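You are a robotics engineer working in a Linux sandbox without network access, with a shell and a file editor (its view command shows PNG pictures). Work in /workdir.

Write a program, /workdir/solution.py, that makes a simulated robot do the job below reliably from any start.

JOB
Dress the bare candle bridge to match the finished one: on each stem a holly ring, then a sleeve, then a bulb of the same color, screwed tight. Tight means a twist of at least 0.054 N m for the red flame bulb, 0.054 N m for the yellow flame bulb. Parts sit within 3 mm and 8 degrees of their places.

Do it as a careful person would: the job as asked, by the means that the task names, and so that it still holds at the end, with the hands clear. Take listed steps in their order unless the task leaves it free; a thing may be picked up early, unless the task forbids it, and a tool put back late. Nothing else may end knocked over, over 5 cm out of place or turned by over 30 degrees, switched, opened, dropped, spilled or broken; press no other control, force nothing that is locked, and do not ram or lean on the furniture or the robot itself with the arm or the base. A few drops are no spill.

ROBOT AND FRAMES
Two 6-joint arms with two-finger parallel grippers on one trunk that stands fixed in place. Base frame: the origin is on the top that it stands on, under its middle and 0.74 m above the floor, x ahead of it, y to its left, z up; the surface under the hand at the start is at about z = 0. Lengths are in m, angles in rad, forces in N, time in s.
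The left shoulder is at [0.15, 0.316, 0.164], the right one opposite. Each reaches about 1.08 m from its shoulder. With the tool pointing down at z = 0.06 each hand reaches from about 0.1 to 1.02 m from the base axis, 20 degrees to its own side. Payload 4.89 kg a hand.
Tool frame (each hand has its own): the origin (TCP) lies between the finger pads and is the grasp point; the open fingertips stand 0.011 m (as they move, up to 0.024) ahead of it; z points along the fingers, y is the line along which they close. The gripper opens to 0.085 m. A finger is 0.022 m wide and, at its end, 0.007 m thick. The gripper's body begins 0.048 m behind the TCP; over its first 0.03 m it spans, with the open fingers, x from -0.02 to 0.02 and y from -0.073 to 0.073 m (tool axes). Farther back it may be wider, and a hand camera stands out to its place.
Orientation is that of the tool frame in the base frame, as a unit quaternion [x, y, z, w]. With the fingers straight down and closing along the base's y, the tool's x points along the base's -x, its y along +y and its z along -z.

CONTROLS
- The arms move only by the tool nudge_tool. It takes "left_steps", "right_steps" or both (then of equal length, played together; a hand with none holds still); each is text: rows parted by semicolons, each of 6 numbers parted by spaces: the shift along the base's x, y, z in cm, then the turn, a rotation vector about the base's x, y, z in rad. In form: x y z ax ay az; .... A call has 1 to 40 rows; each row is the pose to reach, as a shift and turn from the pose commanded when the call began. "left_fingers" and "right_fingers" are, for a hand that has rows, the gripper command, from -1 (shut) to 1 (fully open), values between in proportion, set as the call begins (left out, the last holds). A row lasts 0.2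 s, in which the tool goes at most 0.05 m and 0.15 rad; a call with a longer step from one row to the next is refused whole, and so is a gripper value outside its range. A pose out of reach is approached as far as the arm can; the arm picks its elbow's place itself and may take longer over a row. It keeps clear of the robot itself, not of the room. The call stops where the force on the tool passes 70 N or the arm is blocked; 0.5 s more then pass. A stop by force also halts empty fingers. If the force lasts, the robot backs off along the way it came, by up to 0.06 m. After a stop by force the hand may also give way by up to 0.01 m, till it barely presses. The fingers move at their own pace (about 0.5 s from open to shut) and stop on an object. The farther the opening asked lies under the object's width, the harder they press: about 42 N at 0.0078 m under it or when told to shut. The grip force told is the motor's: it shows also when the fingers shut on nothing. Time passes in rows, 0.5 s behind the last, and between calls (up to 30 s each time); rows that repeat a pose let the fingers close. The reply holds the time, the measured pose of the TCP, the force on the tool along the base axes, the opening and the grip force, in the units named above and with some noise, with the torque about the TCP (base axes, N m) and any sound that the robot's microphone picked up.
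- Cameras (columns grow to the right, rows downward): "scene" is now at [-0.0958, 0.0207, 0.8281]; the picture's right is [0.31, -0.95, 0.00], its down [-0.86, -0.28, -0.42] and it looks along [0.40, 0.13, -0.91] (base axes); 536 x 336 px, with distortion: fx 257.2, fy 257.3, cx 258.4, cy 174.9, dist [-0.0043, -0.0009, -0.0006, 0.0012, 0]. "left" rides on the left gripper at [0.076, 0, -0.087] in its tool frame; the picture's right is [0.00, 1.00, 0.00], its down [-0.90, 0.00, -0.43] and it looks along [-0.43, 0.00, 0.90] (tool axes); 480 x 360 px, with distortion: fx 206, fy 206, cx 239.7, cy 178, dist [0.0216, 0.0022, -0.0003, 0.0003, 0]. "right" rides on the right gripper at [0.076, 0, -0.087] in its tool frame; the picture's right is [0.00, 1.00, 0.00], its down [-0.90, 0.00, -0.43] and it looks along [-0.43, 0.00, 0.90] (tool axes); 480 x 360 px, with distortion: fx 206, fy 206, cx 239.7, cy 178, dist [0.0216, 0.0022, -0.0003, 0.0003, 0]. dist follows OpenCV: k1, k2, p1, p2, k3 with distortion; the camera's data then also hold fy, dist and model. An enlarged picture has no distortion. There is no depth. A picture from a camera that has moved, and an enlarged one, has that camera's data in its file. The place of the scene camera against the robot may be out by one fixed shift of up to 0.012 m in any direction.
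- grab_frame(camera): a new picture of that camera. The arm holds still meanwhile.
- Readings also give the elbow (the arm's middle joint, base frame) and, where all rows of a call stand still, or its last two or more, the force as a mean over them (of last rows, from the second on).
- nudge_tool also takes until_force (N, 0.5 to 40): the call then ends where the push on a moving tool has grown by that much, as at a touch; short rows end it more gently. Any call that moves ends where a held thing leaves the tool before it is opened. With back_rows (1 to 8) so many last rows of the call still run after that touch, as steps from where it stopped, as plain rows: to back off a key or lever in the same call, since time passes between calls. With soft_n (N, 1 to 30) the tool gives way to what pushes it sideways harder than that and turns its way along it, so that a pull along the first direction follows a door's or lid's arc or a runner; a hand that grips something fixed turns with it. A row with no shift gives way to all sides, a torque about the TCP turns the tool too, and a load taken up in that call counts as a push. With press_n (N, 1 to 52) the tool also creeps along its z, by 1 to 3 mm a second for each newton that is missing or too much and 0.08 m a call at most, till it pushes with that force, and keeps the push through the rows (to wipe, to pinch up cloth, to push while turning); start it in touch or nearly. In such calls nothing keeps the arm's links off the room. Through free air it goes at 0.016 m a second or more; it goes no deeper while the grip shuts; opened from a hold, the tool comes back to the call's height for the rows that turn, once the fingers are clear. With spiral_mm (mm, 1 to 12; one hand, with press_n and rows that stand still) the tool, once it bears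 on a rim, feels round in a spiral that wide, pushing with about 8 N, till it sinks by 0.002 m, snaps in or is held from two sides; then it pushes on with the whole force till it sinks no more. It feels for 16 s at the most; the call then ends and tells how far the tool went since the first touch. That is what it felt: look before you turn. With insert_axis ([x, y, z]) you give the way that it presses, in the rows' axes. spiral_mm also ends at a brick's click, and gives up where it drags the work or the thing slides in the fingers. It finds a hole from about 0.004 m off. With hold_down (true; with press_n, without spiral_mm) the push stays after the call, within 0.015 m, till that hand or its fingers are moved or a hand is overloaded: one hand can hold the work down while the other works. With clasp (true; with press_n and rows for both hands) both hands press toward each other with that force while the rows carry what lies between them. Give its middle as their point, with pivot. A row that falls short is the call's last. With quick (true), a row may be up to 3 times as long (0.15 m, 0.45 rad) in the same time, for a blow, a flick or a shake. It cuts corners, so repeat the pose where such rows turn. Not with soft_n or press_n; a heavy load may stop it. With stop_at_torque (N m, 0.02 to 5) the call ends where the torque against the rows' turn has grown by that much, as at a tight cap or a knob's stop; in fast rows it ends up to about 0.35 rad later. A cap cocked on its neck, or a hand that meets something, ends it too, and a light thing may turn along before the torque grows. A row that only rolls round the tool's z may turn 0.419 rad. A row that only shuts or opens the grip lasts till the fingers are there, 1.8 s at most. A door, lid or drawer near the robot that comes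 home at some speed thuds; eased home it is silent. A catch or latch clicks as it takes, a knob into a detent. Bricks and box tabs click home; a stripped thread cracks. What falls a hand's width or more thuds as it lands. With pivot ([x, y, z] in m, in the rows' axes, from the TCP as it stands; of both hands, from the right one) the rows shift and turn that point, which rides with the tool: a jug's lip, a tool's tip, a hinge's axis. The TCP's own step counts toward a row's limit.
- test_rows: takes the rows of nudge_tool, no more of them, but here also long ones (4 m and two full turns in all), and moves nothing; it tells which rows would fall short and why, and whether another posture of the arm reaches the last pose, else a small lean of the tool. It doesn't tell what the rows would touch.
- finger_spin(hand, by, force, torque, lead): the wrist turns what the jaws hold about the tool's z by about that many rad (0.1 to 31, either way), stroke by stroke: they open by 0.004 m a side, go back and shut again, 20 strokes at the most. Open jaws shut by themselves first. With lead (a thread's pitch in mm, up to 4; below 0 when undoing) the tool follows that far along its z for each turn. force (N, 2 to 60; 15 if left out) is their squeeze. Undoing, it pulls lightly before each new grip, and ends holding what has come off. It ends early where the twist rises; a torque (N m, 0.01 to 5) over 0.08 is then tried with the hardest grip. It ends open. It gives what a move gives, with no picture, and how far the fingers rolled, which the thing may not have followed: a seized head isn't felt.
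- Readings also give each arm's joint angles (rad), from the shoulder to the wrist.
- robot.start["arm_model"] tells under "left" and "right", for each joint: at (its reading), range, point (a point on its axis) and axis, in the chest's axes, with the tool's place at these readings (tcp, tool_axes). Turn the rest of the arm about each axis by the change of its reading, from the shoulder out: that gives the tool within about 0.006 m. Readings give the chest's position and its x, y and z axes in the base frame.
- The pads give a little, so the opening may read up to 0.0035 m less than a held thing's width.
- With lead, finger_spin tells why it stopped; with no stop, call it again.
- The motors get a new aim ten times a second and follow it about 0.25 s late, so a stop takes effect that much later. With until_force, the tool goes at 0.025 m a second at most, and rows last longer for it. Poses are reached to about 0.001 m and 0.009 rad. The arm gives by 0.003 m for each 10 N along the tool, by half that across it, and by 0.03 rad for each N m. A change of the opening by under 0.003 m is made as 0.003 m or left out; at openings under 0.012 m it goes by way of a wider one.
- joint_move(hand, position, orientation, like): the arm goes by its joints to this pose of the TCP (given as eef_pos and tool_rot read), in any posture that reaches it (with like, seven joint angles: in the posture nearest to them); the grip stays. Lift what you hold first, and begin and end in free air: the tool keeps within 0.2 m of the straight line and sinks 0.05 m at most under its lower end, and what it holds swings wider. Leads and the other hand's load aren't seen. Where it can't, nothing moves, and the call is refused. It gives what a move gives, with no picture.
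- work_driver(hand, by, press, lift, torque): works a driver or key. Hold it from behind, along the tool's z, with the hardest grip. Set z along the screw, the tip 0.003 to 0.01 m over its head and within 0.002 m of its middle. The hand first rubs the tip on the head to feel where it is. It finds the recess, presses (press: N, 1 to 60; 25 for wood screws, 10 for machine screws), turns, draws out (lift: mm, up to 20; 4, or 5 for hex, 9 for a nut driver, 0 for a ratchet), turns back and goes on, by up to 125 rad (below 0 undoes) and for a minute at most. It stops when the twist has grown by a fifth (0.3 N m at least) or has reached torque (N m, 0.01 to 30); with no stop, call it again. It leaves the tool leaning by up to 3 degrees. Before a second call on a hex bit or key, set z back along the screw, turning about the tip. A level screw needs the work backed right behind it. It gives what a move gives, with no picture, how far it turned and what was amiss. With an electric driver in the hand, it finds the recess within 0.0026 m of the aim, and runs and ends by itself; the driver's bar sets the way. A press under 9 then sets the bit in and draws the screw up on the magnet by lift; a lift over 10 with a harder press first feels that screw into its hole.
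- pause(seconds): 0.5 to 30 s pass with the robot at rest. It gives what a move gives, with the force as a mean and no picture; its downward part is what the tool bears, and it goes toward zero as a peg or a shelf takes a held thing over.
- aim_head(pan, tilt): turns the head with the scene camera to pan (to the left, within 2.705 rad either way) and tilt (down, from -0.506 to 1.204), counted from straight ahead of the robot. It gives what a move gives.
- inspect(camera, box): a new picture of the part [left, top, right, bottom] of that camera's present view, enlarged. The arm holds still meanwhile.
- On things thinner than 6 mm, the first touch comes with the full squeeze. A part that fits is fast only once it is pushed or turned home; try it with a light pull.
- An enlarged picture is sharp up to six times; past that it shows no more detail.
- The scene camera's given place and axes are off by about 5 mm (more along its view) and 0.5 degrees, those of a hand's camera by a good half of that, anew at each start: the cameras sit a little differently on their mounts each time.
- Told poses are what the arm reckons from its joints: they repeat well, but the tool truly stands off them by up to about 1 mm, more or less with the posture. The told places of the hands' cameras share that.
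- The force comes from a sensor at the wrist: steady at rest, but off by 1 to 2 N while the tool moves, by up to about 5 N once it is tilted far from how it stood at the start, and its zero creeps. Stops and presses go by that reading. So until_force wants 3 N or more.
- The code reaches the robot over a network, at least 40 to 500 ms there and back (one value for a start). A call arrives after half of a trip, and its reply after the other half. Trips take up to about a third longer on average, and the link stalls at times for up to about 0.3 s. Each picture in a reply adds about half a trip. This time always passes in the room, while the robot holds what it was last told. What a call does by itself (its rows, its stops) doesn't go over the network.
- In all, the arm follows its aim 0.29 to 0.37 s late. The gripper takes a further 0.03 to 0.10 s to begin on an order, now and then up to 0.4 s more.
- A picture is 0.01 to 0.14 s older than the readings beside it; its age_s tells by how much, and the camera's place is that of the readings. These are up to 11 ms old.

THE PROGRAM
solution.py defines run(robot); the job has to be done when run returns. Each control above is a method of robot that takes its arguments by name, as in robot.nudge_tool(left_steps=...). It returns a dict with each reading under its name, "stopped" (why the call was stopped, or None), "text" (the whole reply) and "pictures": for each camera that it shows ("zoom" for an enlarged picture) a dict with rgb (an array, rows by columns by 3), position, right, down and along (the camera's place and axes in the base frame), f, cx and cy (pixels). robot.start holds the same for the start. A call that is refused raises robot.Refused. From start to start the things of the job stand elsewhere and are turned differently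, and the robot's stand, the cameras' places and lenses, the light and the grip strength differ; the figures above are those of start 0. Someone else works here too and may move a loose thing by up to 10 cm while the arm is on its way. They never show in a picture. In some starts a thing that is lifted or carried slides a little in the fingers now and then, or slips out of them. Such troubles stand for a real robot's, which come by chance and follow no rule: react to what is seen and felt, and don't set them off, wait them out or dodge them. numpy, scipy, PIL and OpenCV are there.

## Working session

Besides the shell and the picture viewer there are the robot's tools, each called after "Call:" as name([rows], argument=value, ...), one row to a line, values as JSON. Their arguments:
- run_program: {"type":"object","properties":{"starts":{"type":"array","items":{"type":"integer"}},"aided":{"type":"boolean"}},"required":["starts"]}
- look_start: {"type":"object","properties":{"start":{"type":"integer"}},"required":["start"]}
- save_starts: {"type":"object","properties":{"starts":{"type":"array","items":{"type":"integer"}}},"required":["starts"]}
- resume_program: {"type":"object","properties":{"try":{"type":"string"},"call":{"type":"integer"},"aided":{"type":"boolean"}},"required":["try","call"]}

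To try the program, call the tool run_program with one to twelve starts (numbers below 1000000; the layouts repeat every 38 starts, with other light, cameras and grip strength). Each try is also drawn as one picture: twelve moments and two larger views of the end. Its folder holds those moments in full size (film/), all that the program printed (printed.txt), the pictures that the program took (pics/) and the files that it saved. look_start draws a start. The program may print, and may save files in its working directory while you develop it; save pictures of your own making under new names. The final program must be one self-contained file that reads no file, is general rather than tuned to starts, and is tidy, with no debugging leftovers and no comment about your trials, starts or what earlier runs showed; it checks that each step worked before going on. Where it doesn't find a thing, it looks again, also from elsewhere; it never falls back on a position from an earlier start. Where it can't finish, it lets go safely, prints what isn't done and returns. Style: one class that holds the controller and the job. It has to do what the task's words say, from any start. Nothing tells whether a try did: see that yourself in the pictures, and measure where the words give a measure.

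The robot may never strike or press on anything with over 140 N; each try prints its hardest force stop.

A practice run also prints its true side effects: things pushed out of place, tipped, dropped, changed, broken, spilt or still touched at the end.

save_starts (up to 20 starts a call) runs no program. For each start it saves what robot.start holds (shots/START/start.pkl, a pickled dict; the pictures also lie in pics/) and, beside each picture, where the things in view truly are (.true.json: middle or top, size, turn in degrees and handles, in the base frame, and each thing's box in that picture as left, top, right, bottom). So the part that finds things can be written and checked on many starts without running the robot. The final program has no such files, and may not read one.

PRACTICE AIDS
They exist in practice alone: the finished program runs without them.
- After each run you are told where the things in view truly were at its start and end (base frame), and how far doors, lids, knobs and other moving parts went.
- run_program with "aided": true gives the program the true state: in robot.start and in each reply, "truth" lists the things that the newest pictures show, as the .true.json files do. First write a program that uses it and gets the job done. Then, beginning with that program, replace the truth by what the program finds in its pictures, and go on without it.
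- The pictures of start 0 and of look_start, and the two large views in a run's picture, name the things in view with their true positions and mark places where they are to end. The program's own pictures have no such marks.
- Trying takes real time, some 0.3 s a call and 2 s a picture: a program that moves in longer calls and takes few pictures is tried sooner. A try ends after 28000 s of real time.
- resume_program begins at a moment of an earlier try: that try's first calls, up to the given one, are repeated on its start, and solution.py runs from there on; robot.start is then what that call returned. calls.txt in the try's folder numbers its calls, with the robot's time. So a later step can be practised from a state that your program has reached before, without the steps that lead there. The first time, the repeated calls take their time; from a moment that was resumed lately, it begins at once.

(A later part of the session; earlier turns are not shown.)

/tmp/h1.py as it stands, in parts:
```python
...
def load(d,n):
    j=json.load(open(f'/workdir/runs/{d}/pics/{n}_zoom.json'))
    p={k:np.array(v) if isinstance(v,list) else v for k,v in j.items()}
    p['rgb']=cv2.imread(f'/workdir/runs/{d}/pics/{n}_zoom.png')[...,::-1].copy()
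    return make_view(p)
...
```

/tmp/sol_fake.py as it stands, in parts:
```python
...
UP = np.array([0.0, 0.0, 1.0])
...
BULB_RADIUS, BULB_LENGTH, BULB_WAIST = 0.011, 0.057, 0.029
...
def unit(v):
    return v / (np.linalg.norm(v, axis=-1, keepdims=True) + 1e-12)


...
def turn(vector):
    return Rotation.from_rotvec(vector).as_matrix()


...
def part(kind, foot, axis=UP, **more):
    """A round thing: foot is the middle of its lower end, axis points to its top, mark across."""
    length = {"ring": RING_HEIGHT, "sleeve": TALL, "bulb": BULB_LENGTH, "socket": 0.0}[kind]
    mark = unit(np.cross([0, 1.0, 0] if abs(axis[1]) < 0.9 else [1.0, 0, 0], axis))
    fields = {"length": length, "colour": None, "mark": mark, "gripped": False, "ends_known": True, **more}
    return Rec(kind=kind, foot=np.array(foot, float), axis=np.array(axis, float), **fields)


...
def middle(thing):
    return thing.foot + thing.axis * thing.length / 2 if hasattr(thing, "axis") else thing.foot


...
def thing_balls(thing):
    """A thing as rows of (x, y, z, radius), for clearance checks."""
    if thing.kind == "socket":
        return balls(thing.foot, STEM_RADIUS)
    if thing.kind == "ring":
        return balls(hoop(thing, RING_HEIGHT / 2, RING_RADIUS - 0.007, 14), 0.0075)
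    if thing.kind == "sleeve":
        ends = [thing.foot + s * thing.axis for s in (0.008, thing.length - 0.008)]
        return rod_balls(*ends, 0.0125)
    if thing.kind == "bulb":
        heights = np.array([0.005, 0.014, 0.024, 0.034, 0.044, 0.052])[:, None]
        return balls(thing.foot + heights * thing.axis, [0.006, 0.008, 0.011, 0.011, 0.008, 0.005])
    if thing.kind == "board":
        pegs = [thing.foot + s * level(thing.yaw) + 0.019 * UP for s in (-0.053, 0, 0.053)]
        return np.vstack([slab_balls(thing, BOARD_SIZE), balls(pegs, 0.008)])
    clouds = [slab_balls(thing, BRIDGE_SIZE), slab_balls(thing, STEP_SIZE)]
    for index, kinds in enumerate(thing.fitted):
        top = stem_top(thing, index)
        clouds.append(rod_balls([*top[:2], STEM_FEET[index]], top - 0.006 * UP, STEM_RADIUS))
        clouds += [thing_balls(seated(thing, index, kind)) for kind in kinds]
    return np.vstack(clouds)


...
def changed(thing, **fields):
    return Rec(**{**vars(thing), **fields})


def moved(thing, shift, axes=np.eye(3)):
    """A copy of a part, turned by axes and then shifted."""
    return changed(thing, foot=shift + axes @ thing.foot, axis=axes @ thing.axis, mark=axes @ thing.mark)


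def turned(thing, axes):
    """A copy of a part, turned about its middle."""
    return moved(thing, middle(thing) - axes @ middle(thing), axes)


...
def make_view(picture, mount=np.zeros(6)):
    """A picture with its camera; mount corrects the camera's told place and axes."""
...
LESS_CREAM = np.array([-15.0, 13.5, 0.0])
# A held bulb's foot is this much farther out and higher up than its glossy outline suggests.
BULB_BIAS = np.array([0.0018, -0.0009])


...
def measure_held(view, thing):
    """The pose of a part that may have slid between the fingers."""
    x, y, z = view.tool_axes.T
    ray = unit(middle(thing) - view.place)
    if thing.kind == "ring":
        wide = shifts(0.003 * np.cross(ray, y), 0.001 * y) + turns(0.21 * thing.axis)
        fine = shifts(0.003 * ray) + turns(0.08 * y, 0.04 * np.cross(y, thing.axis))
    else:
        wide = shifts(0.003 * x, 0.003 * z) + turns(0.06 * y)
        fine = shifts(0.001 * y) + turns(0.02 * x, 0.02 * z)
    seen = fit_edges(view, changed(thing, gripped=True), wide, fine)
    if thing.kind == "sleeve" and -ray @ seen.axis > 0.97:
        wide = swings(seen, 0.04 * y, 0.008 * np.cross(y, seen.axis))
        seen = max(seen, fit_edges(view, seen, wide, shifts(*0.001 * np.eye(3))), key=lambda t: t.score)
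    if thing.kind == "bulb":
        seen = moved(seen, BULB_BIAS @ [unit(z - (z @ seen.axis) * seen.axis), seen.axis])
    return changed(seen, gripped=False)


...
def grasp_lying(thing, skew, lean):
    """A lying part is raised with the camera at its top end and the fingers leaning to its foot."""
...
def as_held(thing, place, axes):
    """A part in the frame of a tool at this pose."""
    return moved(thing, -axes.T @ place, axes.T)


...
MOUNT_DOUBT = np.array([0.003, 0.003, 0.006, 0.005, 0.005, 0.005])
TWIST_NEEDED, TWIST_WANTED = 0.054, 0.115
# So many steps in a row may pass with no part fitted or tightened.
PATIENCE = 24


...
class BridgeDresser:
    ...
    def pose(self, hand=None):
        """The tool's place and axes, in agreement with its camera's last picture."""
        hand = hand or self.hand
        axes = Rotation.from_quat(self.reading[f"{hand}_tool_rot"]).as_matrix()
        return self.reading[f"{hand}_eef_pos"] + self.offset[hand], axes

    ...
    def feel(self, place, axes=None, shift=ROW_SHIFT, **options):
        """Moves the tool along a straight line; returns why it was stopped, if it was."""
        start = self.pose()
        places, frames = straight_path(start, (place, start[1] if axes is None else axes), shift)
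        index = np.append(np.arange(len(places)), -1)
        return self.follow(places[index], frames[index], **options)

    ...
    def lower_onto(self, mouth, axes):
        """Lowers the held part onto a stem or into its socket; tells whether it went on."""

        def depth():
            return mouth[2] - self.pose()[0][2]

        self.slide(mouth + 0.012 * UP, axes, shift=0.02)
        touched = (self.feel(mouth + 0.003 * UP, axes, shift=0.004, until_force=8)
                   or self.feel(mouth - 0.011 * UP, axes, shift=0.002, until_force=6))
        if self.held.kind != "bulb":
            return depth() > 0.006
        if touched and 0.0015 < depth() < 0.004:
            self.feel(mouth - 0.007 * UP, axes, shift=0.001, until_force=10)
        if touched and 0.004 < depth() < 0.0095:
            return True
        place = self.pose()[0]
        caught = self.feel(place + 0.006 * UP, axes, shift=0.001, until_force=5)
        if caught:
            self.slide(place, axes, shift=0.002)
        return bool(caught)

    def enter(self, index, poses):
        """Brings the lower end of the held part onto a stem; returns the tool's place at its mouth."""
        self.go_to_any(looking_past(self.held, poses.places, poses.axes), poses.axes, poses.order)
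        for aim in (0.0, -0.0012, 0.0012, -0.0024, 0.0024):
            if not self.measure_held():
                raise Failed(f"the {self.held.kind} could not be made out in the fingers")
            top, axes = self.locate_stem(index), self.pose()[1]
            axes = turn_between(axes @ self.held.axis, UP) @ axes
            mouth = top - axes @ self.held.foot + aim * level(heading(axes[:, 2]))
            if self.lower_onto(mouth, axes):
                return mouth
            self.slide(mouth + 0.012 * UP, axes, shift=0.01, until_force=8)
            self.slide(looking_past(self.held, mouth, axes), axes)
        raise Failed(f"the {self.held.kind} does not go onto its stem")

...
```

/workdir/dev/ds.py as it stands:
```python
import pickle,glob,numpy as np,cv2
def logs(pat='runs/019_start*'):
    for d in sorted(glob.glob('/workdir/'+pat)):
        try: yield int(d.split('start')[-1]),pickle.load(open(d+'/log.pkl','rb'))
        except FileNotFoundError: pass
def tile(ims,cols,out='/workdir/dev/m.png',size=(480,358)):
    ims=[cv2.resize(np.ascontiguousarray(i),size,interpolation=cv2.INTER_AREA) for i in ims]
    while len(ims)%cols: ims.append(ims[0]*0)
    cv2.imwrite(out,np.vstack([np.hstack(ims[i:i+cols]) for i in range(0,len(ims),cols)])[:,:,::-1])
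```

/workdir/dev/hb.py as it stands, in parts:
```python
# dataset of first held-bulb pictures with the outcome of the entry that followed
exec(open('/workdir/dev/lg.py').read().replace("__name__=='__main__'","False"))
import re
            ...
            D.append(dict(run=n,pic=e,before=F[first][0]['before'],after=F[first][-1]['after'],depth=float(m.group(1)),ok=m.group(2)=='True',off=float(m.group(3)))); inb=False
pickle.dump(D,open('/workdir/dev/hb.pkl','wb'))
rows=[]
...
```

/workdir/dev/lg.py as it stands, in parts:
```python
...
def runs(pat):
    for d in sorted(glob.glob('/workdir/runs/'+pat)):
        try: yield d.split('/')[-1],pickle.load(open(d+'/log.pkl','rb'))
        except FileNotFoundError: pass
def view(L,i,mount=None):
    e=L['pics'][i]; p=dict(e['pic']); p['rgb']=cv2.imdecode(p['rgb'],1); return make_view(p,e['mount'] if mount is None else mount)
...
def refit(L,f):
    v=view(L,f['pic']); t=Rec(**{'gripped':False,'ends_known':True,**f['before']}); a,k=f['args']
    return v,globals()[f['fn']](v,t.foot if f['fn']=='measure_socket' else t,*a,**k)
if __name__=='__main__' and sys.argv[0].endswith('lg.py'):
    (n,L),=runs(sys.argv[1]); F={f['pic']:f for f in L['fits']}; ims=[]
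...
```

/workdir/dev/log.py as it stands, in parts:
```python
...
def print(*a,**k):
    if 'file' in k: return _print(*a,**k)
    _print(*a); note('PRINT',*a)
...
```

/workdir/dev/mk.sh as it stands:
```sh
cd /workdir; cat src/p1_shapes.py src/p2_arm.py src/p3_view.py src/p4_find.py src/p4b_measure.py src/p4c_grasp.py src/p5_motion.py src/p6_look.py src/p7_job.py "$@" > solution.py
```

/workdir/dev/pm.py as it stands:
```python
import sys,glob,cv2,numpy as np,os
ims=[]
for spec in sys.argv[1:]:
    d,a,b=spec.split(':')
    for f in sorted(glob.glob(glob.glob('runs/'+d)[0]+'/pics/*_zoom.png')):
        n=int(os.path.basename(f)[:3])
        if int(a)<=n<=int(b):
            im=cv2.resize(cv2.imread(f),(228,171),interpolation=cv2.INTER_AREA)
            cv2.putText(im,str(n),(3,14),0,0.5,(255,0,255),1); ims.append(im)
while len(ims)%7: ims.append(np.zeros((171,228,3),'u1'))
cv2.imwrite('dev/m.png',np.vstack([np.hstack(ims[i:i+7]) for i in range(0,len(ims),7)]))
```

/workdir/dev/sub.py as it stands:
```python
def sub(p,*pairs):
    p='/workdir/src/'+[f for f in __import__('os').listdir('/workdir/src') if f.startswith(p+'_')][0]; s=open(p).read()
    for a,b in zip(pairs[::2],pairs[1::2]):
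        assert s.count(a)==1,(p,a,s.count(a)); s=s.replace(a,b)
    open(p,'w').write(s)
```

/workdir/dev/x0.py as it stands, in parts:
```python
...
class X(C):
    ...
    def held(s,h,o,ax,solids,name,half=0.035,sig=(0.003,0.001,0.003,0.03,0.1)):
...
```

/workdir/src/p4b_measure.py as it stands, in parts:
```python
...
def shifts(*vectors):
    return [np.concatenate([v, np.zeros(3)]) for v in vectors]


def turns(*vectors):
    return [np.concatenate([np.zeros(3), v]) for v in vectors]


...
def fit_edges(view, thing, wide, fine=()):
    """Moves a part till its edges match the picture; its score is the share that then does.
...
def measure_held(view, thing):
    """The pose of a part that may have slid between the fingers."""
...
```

```bash
cd /workdir && cat > dev/hb2.py <<'EOF'
exec(open('/workdir/dev/lg.py').read().replace("__name__=='__main__'","False"))
import json
from multiprocessing import Pool
D=[d for d in pickle.load(open('/workdir/dev/hb.pkl','rb')) if d['ok']]
def R_(x): return Rec(**{'gripped':False,'ends_known':True,**x})
def failures():
    out=[]
    for s,ns,lean,true in (('38014',(321,330,338,346,355),0.4,0),('3805',(232,),0.25,0)):
        (n,L),=runs('040_start'+s); mount=[e['mount'] for e in L['pics'] if e['hand']=='left'][-1]
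        for k in ns:
            j=json.load(open(f'/workdir/runs/039_start{s}/pics/{k}_zoom.json'))
            p={a:np.array(v) if isinstance(v,list) else v for a,v in j.items()}
            p['rgb']=cv2.imread(f'/workdir/runs/039_start{s}/pics/{k}_zoom.png')[...,::-1].copy()
            v=make_view(p,mount); b=part('bulb',[0,0,BULB_RADIUS],[1,0,0],colour='yellow'); g=grasp_lying(b,0,lean)
            out.append((v,moved(as_held(b,g.place,g.axes),v.tool_place,v.tool_axes)))
    return out
def old(view,thing):
    seen=thing
    for _ in range(3):
        guess,seen=seen,measure_held(view,seen)
        if np.linalg.norm(seen.foot-guess.foot)<0.0015: break
    return seen
def tied(s_ray,wide_y=False):
    def f(view,thing):
        x,y,z=view.tool_axes.T; ray=unit(middle(thing)-view.place)
        wide=shifts(0.003*np.cross(ray,y))+turns(0.06*y)
        fine=shifts(s_ray*ray)+turns(0.02*x,0.02*z)
        if wide_y: wide+=shifts(0.0006*y)
        else: fine+=shifts(0.001*y)
        return changed(fit_edges(view,changed(thing,gripped=True),wide,fine),gripped=False)
    return f
V={'old':old,'prior':lambda v,t:changed(t,score=1)}
for s in (0.0001,0.0002,0.0004,0.001): V['t%g'%s]=tied(s); V['ty%g'%s]=tied(s,True)
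exec(open('/tmp/var.py').read()) if len(sys.argv)>1 else None
def ev(k):
    rows=[]
    for d in D:
        v=view(dict(pics=[d['pic']]),0); a,b=R_(d['after']),R_(d['before']); s=V[k](v,b)
        rad=unit(v.tool_axes[:,2]*[1,1,0]); df=1000*(s.foot-a.foot)
        rows.append([d['depth']-df[2],d['off']+df@rad,df@v.tool_axes[:,1],s.score,np.degrees((s.axis-b.axis)@rad)])
    R=np.array(rows); txt='%-10s depth %.2f sd %.2f [%.1f %.1f] off %.2f sd %.2f [%.1f %.1f] y sd %.2f score min %.2f p5 %.2f tilt %.1f sd %.1f'%(k,np.median(R[:,0]),R[:,0].std(),R[:,0].min(),R[:,0].max(),np.median(R[:,1]),R[:,1].std(),R[:,1].min(),R[:,1].max(),R[:,2].std(),R[:,3].min(),np.percentile(R[:,3],5),R[:,4].mean(),R[:,4].std())
    txt+='\n      fails:'
    for v,t in failures():
        s=V[k](v,t); rad=unit(v.tool_axes[:,2]*[1,1,0]); df=1000*(s.foot-t.foot); txt+=' (%.1f %.1f s%.2f)'%(df@rad,df[2],s.score)
    return txt
if __name__=='__main__':
    with Pool(2) as p:
        for t in p.imap(ev,list(V)): print(t,flush=True)
EOF
python3 dev/hb2.py
```

```text
old        depth 4.90 sd 0.76 [1.8 7.1] off 0.50 sd 0.45 [-1.1 1.6] y sd 0.00 score min 0.52 p5 0.69 tilt -1.3 sd 0.7
      fails: (0.5 0.8 s0.84) (0.3 1.1 s0.80) (0.3 1.2 s0.76) (0.3 1.1 s0.78) (0.3 1.1 s0.78) (-1.0 0.2 s0.83)
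prior      depth 5.18 sd 0.57 [1.5 6.2] off -0.87 sd 0.78 [-4.2 1.9] y sd 0.49 score min 1.00 p5 1.00 tilt 0.0 sd 0.0
      fails: (0.0 0.0 s1.00) (0.0 0.0 s1.00) (0.0 0.0 s1.00) (0.0 0.0 s1.00) (0.0 0.0 s1.00) (0.0 0.0 s1.00)
t0.0001    depth 5.20 sd 0.65 [2.0 6.6] off -0.73 sd 1.08 [-2.9 7.5] y sd 0.20 score min 0.25 p5 0.51 tilt -0.6 sd 1.4
      fails: (-0.6 0.0 s0.71) (-0.6 0.0 s0.66) (-0.6 0.0 s0.66) (-0.6 0.0 s0.63) (-0.6 0.0 s0.64) (-1.8 -0.9 s0.64)
ty0.0001   depth 5.22 sd 0.59 [1.6 6.6] off -0.74 sd 0.43 [-2.3 0.4] y sd 0.03 score min 0.43 p5 0.64 tilt -0.4 sd 0.9
      fails: (-0.6 0.0 s0.70) (-0.6 0.0 s0.66) (-0.6 0.0 s0.66) (-0.6 0.0 s0.61) (-0.6 0.0 s0.64) (-1.5 -1.3 s0.60)
t0.0002    depth 5.15 sd 0.64 [2.0 6.5] off -0.74 sd 1.08 [-2.9 7.4] y sd 0.20 score min 0.26 p5 0.51 tilt -0.6 sd 1.4
      fails: (-0.6 0.1 s0.73) (-0.6 0.1 s0.66) (-0.6 0.1 s0.67) (-0.6 0.1 s0.66) (-0.6 0.1 s0.66) (-1.9 -0.9 s0.65)
ty0.0002   depth 5.15 sd 0.58 [1.6 6.5] off -0.76 sd 0.42 [-2.3 0.4] y sd 0.03 score min 0.45 p5 0.65 tilt -0.4 sd 0.9
      fails: (-0.6 0.1 s0.69) (-0.6 0.1 s0.66) (-0.6 0.1 s0.66) (-0.6 0.1 s0.63) (-0.6 0.1 s0.65) (-1.5 -1.3 s0.60)
t0.0004    depth 5.00 sd 0.61 [2.0 6.2] off -0.81 sd 1.09 [-3.0 7.4] y sd 0.20 score min 0.27 p5 0.50 tilt -0.7 sd 1.4
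      fails: (-0.7 0.3 s0.72) (-0.7 0.3 s0.69) (-0.7 0.3 s0.68) (-0.7 0.3 s0.68) (-0.7 0.3 s0.68) (-2.0 -0.7 s0.65)
ty0.0004   depth 5.02 sd 0.55 [1.6 6.2] off -0.83 sd 0.41 [-2.2 0.3] y sd 0.03 score min 0.41 p5 0.64 tilt -0.5 sd 0.9
      fails: (-0.7 0.3 s0.72) (-0.7 0.3 s0.68) (-0.7 0.3 s0.68) (-0.7 0.3 s0.67) (-0.7 0.3 s0.66) (-1.5 -1.3 s0.59)
t0.001     depth 4.54 sd 0.64 [2.0 6.8] off -1.06 sd 1.11 [-2.8 7.3] y sd 0.19 score min 0.29 p5 0.52 tilt -1.0 sd 1.3
      fails: (-1.0 1.0 s0.78) (-1.1 1.1 s0.76) (-1.1 1.1 s0.77) (-1.1 1.1 s0.74) (-1.1 1.1 s0.73) (-2.4 0.2 s0.74)
ty0.001    depth 4.54 sd 0.54 [1.5 5.7] off -1.07 sd 0.40 [-2.3 0.1] y sd 0.02 score min 0.45 p5 0.68 tilt -0.8 sd 0.9
      fails: (-1.0 1.0 s0.80) (-1.1 1.2 s0.75) (-1.1 1.1 s0.76) (-1.1 1.1 s0.75) (-1.1 1.1 s0.74) (-1.3 -1.6 s0.57)
```

```bash
cd /workdir && cat > dev/hb3.py <<'EOF'
exec(open('/workdir/dev/hb2.py').read().split("if __name__=='__main__':")[0].replace("if len(sys.argv)>1","if False"))
if os.path.exists('/tmp/var.py'): exec(open('/tmp/var.py').read())
FL=failures()
def pert(k):
    rng=np.random.default_rng(0); txt=k
    for v,t in (FL[0],FL[5]):
        ref=old(v,t); E=[]; ys=[]
        for i in range(40):
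            sh=rng.normal(size=3)*[0.0008,0.0007,0.0008]
            s=V[k](v,moved(turned(t,turn(v.tool_axes@(rng.normal(size=3)*0.01))),v.tool_axes@sh))
            rad=unit(v.tool_axes[:,2]*[1,1,0]); df=1000*(s.foot-ref.foot); E.append([df@rad,df[2],s.score,1000*sh[1]])
        E=np.array(E); bad=np.abs(E[:,:2]-np.median(E[:,:2],0)).max(1)>2.5
        txt+='\n   median %s bad %d: %s'%(np.median(E,0).round(1),bad.sum(),E[bad].round(1).tolist()[:6])
    return txt
if __name__=='__main__':
    with Pool(2) as p:
        for t in p.imap(pert,sys.argv[1:]): print(t,flush=True)
EOF
sed -i '1i import os' dev/hb3.py; rm -f /tmp/var.py; python3 dev/hb3.py old ty0.0004 t0.0004 ty0.001
```

```text
old
   median [-0.   0.1  0.8  0.1] bad 8: [[4.9, -10.3, 0.6, -0.8], [3.1, -6.7, 0.5, -0.4], [5.0, -10.4, 0.5, -0.8], [5.0, -10.6, 0.5, -0.2], [5.0, -10.6, 0.5, -0.7], [5.0, -10.4, 0.5, -0.4]]
   median [ 1.1 -1.9  0.7  0.2] bad 19: [[4.9, -8.8, 0.5, 1.8], [5.1, -9.2, 0.5, 1.6], [4.1, -7.3, 0.6, 0.5], [4.6, -8.2, 0.6, 0.7], [4.3, -7.6, 0.6, 0.5], [2.6, -4.5, 0.6, 0.4]]
ty0.0004
   median [-1.2 -0.4  0.7  0.1] bad 0: []
   median [-0.9 -0.9  0.6  0.2] bad 0: []
t0.0004
   median [-1.  -0.6  0.7  0.1] bad 5: [[3.1, -0.6, 0.4, -0.1], [3.5, -1.3, 0.4, -0.8], [2.9, -0.2, 0.2, -0.5], [3.4, -1.1, 0.4, -0.7], [2.2, 0.8, 0.3, -0.7]]
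   median [-0.8 -1.3  0.6  0.2] bad 0: []
ty0.001
   median [-1.5  0.3  0.8  0.1] bad 0: []
   median [-1.3 -0.2  0.7  0.2] bad 0: []
```

```bash
cd /workdir && cat > /tmp/var.py <<'EOF'
def looped(f):
    def g(view,thing):
        seen=thing
        for _ in range(3):
            guess,seen=seen,f(view,seen)
            if np.linalg.norm(seen.foot-guess.foot)<0.0015: break
        return seen
    return g
V={'old':old}
for s in (0.0004,0.0006,0.001): V['L%g'%s]=looped(tied(s,True))
EOF
python3 dev/hb3.py L0.0004 L0.0006 L0.001
cat > dev/hb4.py <<'EOF'
import os
exec(open('/workdir/dev/hb2.py').read().split("if __name__=='__main__':")[0].replace("if len(sys.argv)>1","if True"))
def slides(k):
    txt=k
    for size in (0.001,0.003,0.006):
        rng=np.random.default_rng(1); E=[]
        for d in D[::2]:
            v=view(dict(pics=[d['pic']]),0); a,b=R_(d['after']),R_(d['before']); ang=rng.uniform(0,7)
            sh=np.array([size*np.cos(ang),rng.normal()*0.0006,size*np.sin(ang)])
            s=V[k](v,moved(turned(b,turn(v.tool_axes[:,1]*rng.normal()*size*10)),v.tool_axes@sh))
            rad=unit(v.tool_axes[:,2]*[1,1,0]); df=1000*(s.foot-a.foot); E.append([d['depth']-df[2],d['off']+df@rad,s.score])
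        E=np.array(E); dev=np.abs(E-np.median(E,0))
        txt+='\n   slide %.0f: median %s radial p50 %.1f p90 %.1f max %.1f; vertical p90 %.1f max %.1f; score<.35: %d'%(size*1000,np.median(E,0).round(2),*np.percentile(dev[:,1],[50,90,100]),*np.percentile(dev[:,0],[90,100]),(E[:,2]<.35).sum())
    return txt
if __name__=='__main__':
    with Pool(2) as p:
        for t in p.imap(slides,list(V)): print(t,flush=True)
EOF
python3 dev/hb4.py
```

```text
L0.0004
   median [-1.2 -0.4  0.7  0.1] bad 0: []
   median [-0.9 -0.9  0.7  0.2] bad 0: []
L0.0006
   median [-1.4 -0.1  0.8  0.1] bad 0: []
   median [-1.2 -0.4  0.7  0.2] bad 0: []
L0.001
   median [-1.7  0.6  0.8  0.1] bad 0: []
   median [-1.7  0.5  0.8  0.2] bad 6: [[0.1, -2.3, 0.5, 1.8], [-0.2, -2.0, 0.6, 1.6], [0.3, -2.6, 0.5, 1.5], [0.2, -2.4, 0.5, 0.4], [0.6, -3.2, 0.5, -0.4], [-0.1, -2.1, 0.6, 1.0]]
old
   slide 1: median [4.91 0.54 0.84] radial p50 0.3 p90 1.0 max 3.7; vertical p90 1.4 max 8.2; score<.35: 0
   slide 3: median [4.9  0.52 0.84] radial p50 0.3 p90 0.9 max 5.5; vertical p90 1.4 max 13.2; score<.35: 0
   slide 6: median [4.96 0.53 0.84] radial p50 0.3 p90 1.3 max 6.6; vertical p90 2.7 max 13.4; score<.35: 0
L0.0004
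   slide 1: median [ 5.  -0.9  0.8] radial p50 0.2 p90 0.8 max 1.5; vertical p90 1.1 max 1.8; score<.35: 0
   slide 3: median [ 5.   -0.98  0.78] radial p50 0.5 p90 1.2 max 2.1; vertical p90 2.2 max 2.9; score<.35: 0
   slide 6: median [ 5.14 -0.85  0.73] radial p50 1.0 p90 2.0 max 3.3; vertical p90 4.4 max 5.3; score<.35: 0
L0.0006
   slide 1: median [ 4.75 -1.01  0.81] radial p50 0.2 p90 0.8 max 1.4; vertical p90 1.1 max 2.0; score<.35: 0
   slide 3: median [ 4.62 -1.09  0.8 ] radial p50 0.4 p90 1.0 max 1.9; vertical p90 2.0 max 3.1; score<.35: 0
   slide 6: median [ 4.86 -1.09  0.77] radial p50 0.8 p90 2.0 max 2.8; vertical p90 4.1 max 5.8; score<.35: 0
L0.001
   slide 1: median [ 4.4  -1.18  0.83] radial p50 0.3 p90 0.7 max 1.2; vertical p90 1.1 max 2.9; score<.35: 0
   slide 3: median [ 4.26 -1.26  0.84] radial p50 0.2 p90 0.9 max 1.6; vertical p90 1.4 max 4.0; score<.35: 0
   slide 6: median [ 4.31 -1.22  0.83] radial p50 0.4 p90 1.4 max 2.9; vertical p90 2.6 max 6.6; score<.35: 0
```

```bash
cd /workdir && cat > /tmp/e.py <<'EOF'
exec(open('/workdir/dev/sub.py').read())
sub('p4b', '''# A held bulb's foot is this much farther out and higher up than its glossy outline suggests.
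BULB_BIAS = np.array([0.0018, -0.0009])
''', '', '''    else:
        wide = shifts(0.003 * x, 0.003 * z) + turns(0.06 * y)
''', '''    elif thing.kind == "bulb":
        # Highlights eat into the outline of the glass, so its size tells little about its distance.
        wide = shifts(0.003 * np.cross(ray, y), 0.0006 * y) + turns(0.06 * y)
        fine = shifts(0.0006 * ray) + turns(0.02 * x, 0.02 * z)
    else:
        wide = shifts(0.003 * x, 0.003 * z) + turns(0.06 * y)
''', '''    if thing.kind == "bulb":
        seen = moved(seen, BULB_BIAS @ [unit(z - (z @ seen.axis) * seen.axis), seen.axis])
''', '')
sub('p5', '''TWIST_NEEDED, TWIST_WANTED = 0.054, 0.115
''', '''TWIST_NEEDED, TWIST_WANTED = 0.054, 0.115
# A held bulb's foot stands this much farther from the hand than its outline suggests.
BULB_BIAS = 0.0015
''')
sub('p7', '''        """Lowers the held part onto a stem or into its socket; tells whether it went on."""

        def depth():
            return mouth[2] - self.pose()[0][2]

''', '''        """Lowers the held part onto a stem or into its socket; tells whether it went on."""
''', '''        if self.held.kind != "bulb":
            return depth() > 0.006
        if touched and 0.0015 < depth() < 0.004:
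            self.feel(mouth - 0.007 * UP, axes, shift=0.001, until_force=10)
        if touched and 0.004 < depth() < 0.0095:
            return True
        place = self.pose()[0]
''', '''        depth = mouth[2] - self.pose()[0][2]
        if self.held.kind != "bulb":
            return depth > 0.006
        if not touched:
            return False
        if 0.0015 < depth < 0.004:
            self.feel(mouth - 0.008 * UP, axes, shift=0.001, until_force=10)
        # A light pull tells whether the thread has caught.
        place = self.pose()[0]
''', '''        for aim in (0.0, -0.0012, 0.0012, -0.0024, 0.0024):
''', '''        for aim in 0.0012 * np.array([0, -1, 1, -2, 2]) - BULB_BIAS * (self.held.kind == "bulb"):
''')
EOF
python3 /tmp/e.py; sh dev/mk.sh; cp solution.py /tmp/sol_fake.py; timeout 200 python3 dev/fake.py 4 2>&1 | tail -5; python3 dev/pm.py 039_start7608:80:150
```

```text
Not done: the bulb on stem 3.
Not done: screwing tight the bulb on stem 1.
Not done: screwing tight the bulb on stem 2.
Not done: screwing tight the bulb on stem 3.
== 4 cpu 29 robot 1329 pics 218 picks 13
```

View /workdir/dev/m.png

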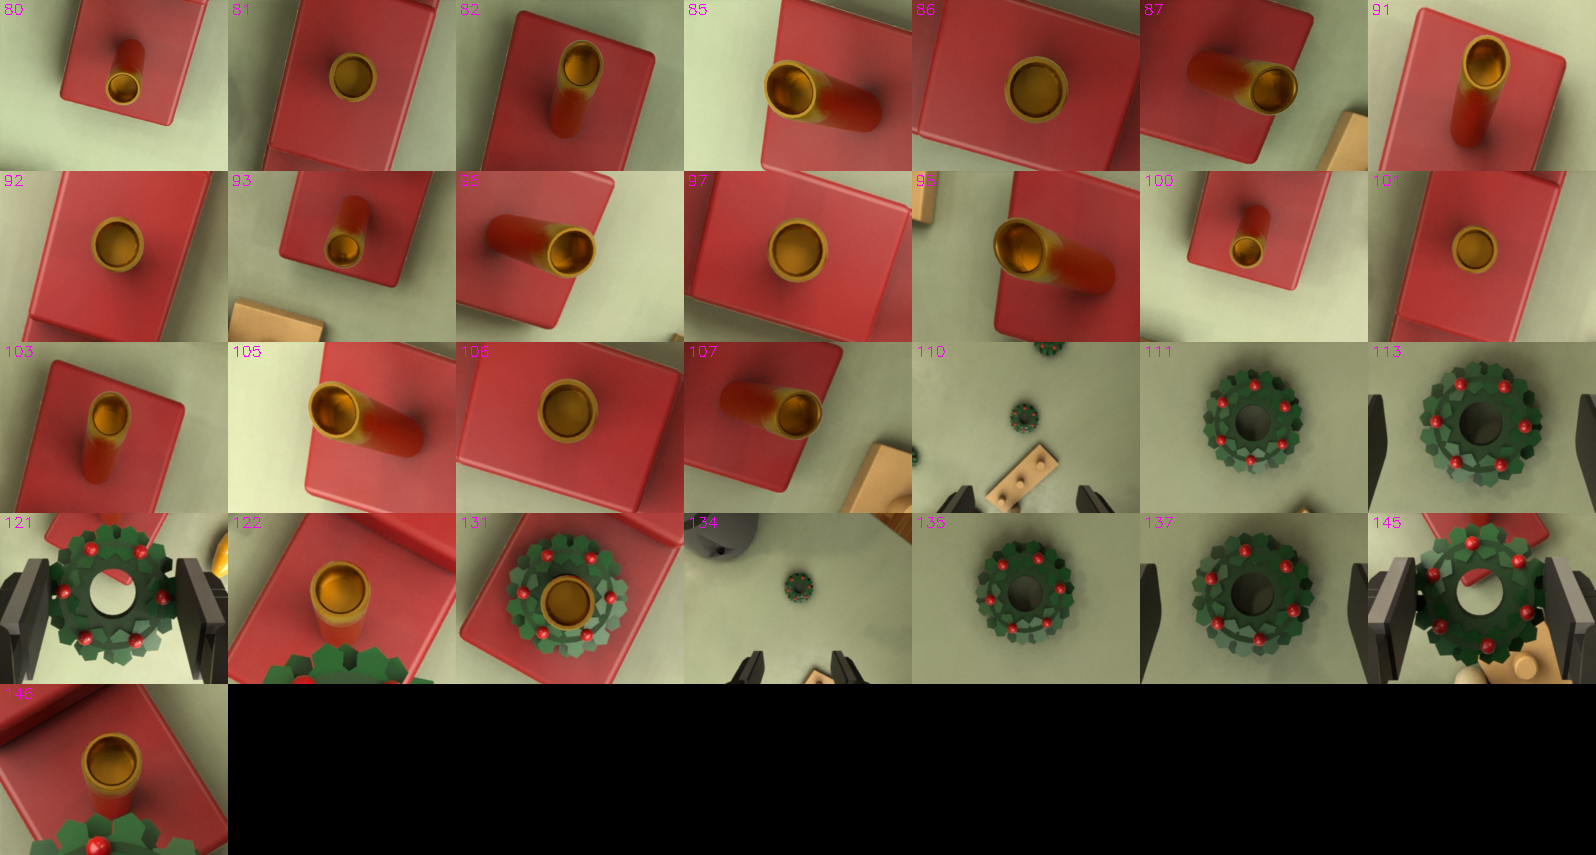

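```bash
cd /workdir && grep -n -i "until_force\|bulb" dev/fake.py | cut -c1-220; python3 dev/pm.py 039_start7608:147:195; cp dev/m.png dev/m1.png; python3 dev/pm.py 039_start7608:1:28; python3 -c "
import cv2,numpy as np
cv2.imwrite('dev/m.png',np.vstack([cv2.imread('dev/m1.png'),cv2.imread('dev/m.png')]))"
```

```text
16:        kind='ring' if 'ring' in nm else 'sleeve' if 'sleeve' in nm else 'bulb'; cl=np.vstack([outline_balls(x) for x in F+P])
17:        opts=[part(kind,c-ax*L/2,ax,length=L,colour=nm.split()[0] if kind=='bulb' else None,score=1) for ax in([UP] if t['tilt']<45 else level(rng.uniform(0,7,30)))]
19:    want=[('ring',0.012,None)]*3+[('sleeve',SHORT,None)]*2+[('sleeve',TALL,None),('bulb',0.057,'yellow')]+[('bulb',0.057,'red')]*2
24:            p=part(k,[rng.uniform(0.1,0.45),rng.uniform(-0.4,0.4),0.011*(k=='bulb')],level(rng.uniform(0,7)) if k=='bulb' else UP,length=L,colour=c,score=1)
51:                if k.get('until_force')==3: p=p+0.004*UP; s.r['stopped']='t'
52:                if k.get('until_force')==6 and s.held and s.held.kind=='bulb' and p[2]>0.09: p=p+0.005*UP; s.r['stopped']='t'
69:bulb_colour=lambda v,p:'yellow' if p[0,2]>0.14 else 'red'
```

View /workdir/dev/m.png

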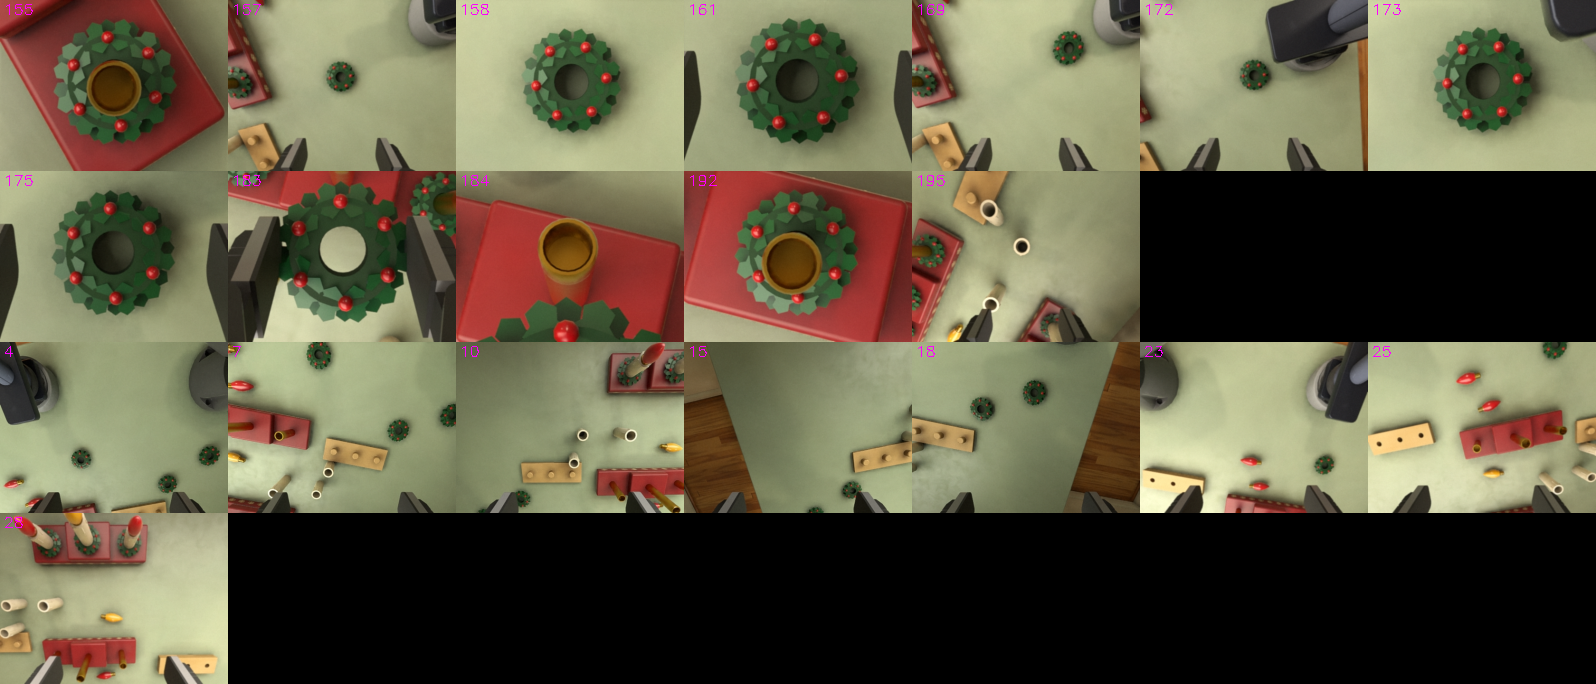

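```bash
cd /workdir && sed -i "52a\                if k.get('until_force')==5 and s.held and s.held.kind=='bulb' and p[2]>0.09: p=p-0.005*UP; s.r['stopped']='t'" dev/fake.py && timeout 200 python3 dev/fake.py 4 2>&1 | tail -5; sh dev/mk.sh dev/log.py
```

```text
The bulb on stem 1 is tight at 0.15 N m.
The bulb on stem 2 is tight at 0.15 N m.
The bulb on stem 3 is tight at 0.15 N m.
== 4 cpu 12 robot 547 pics 92 picks 10
```

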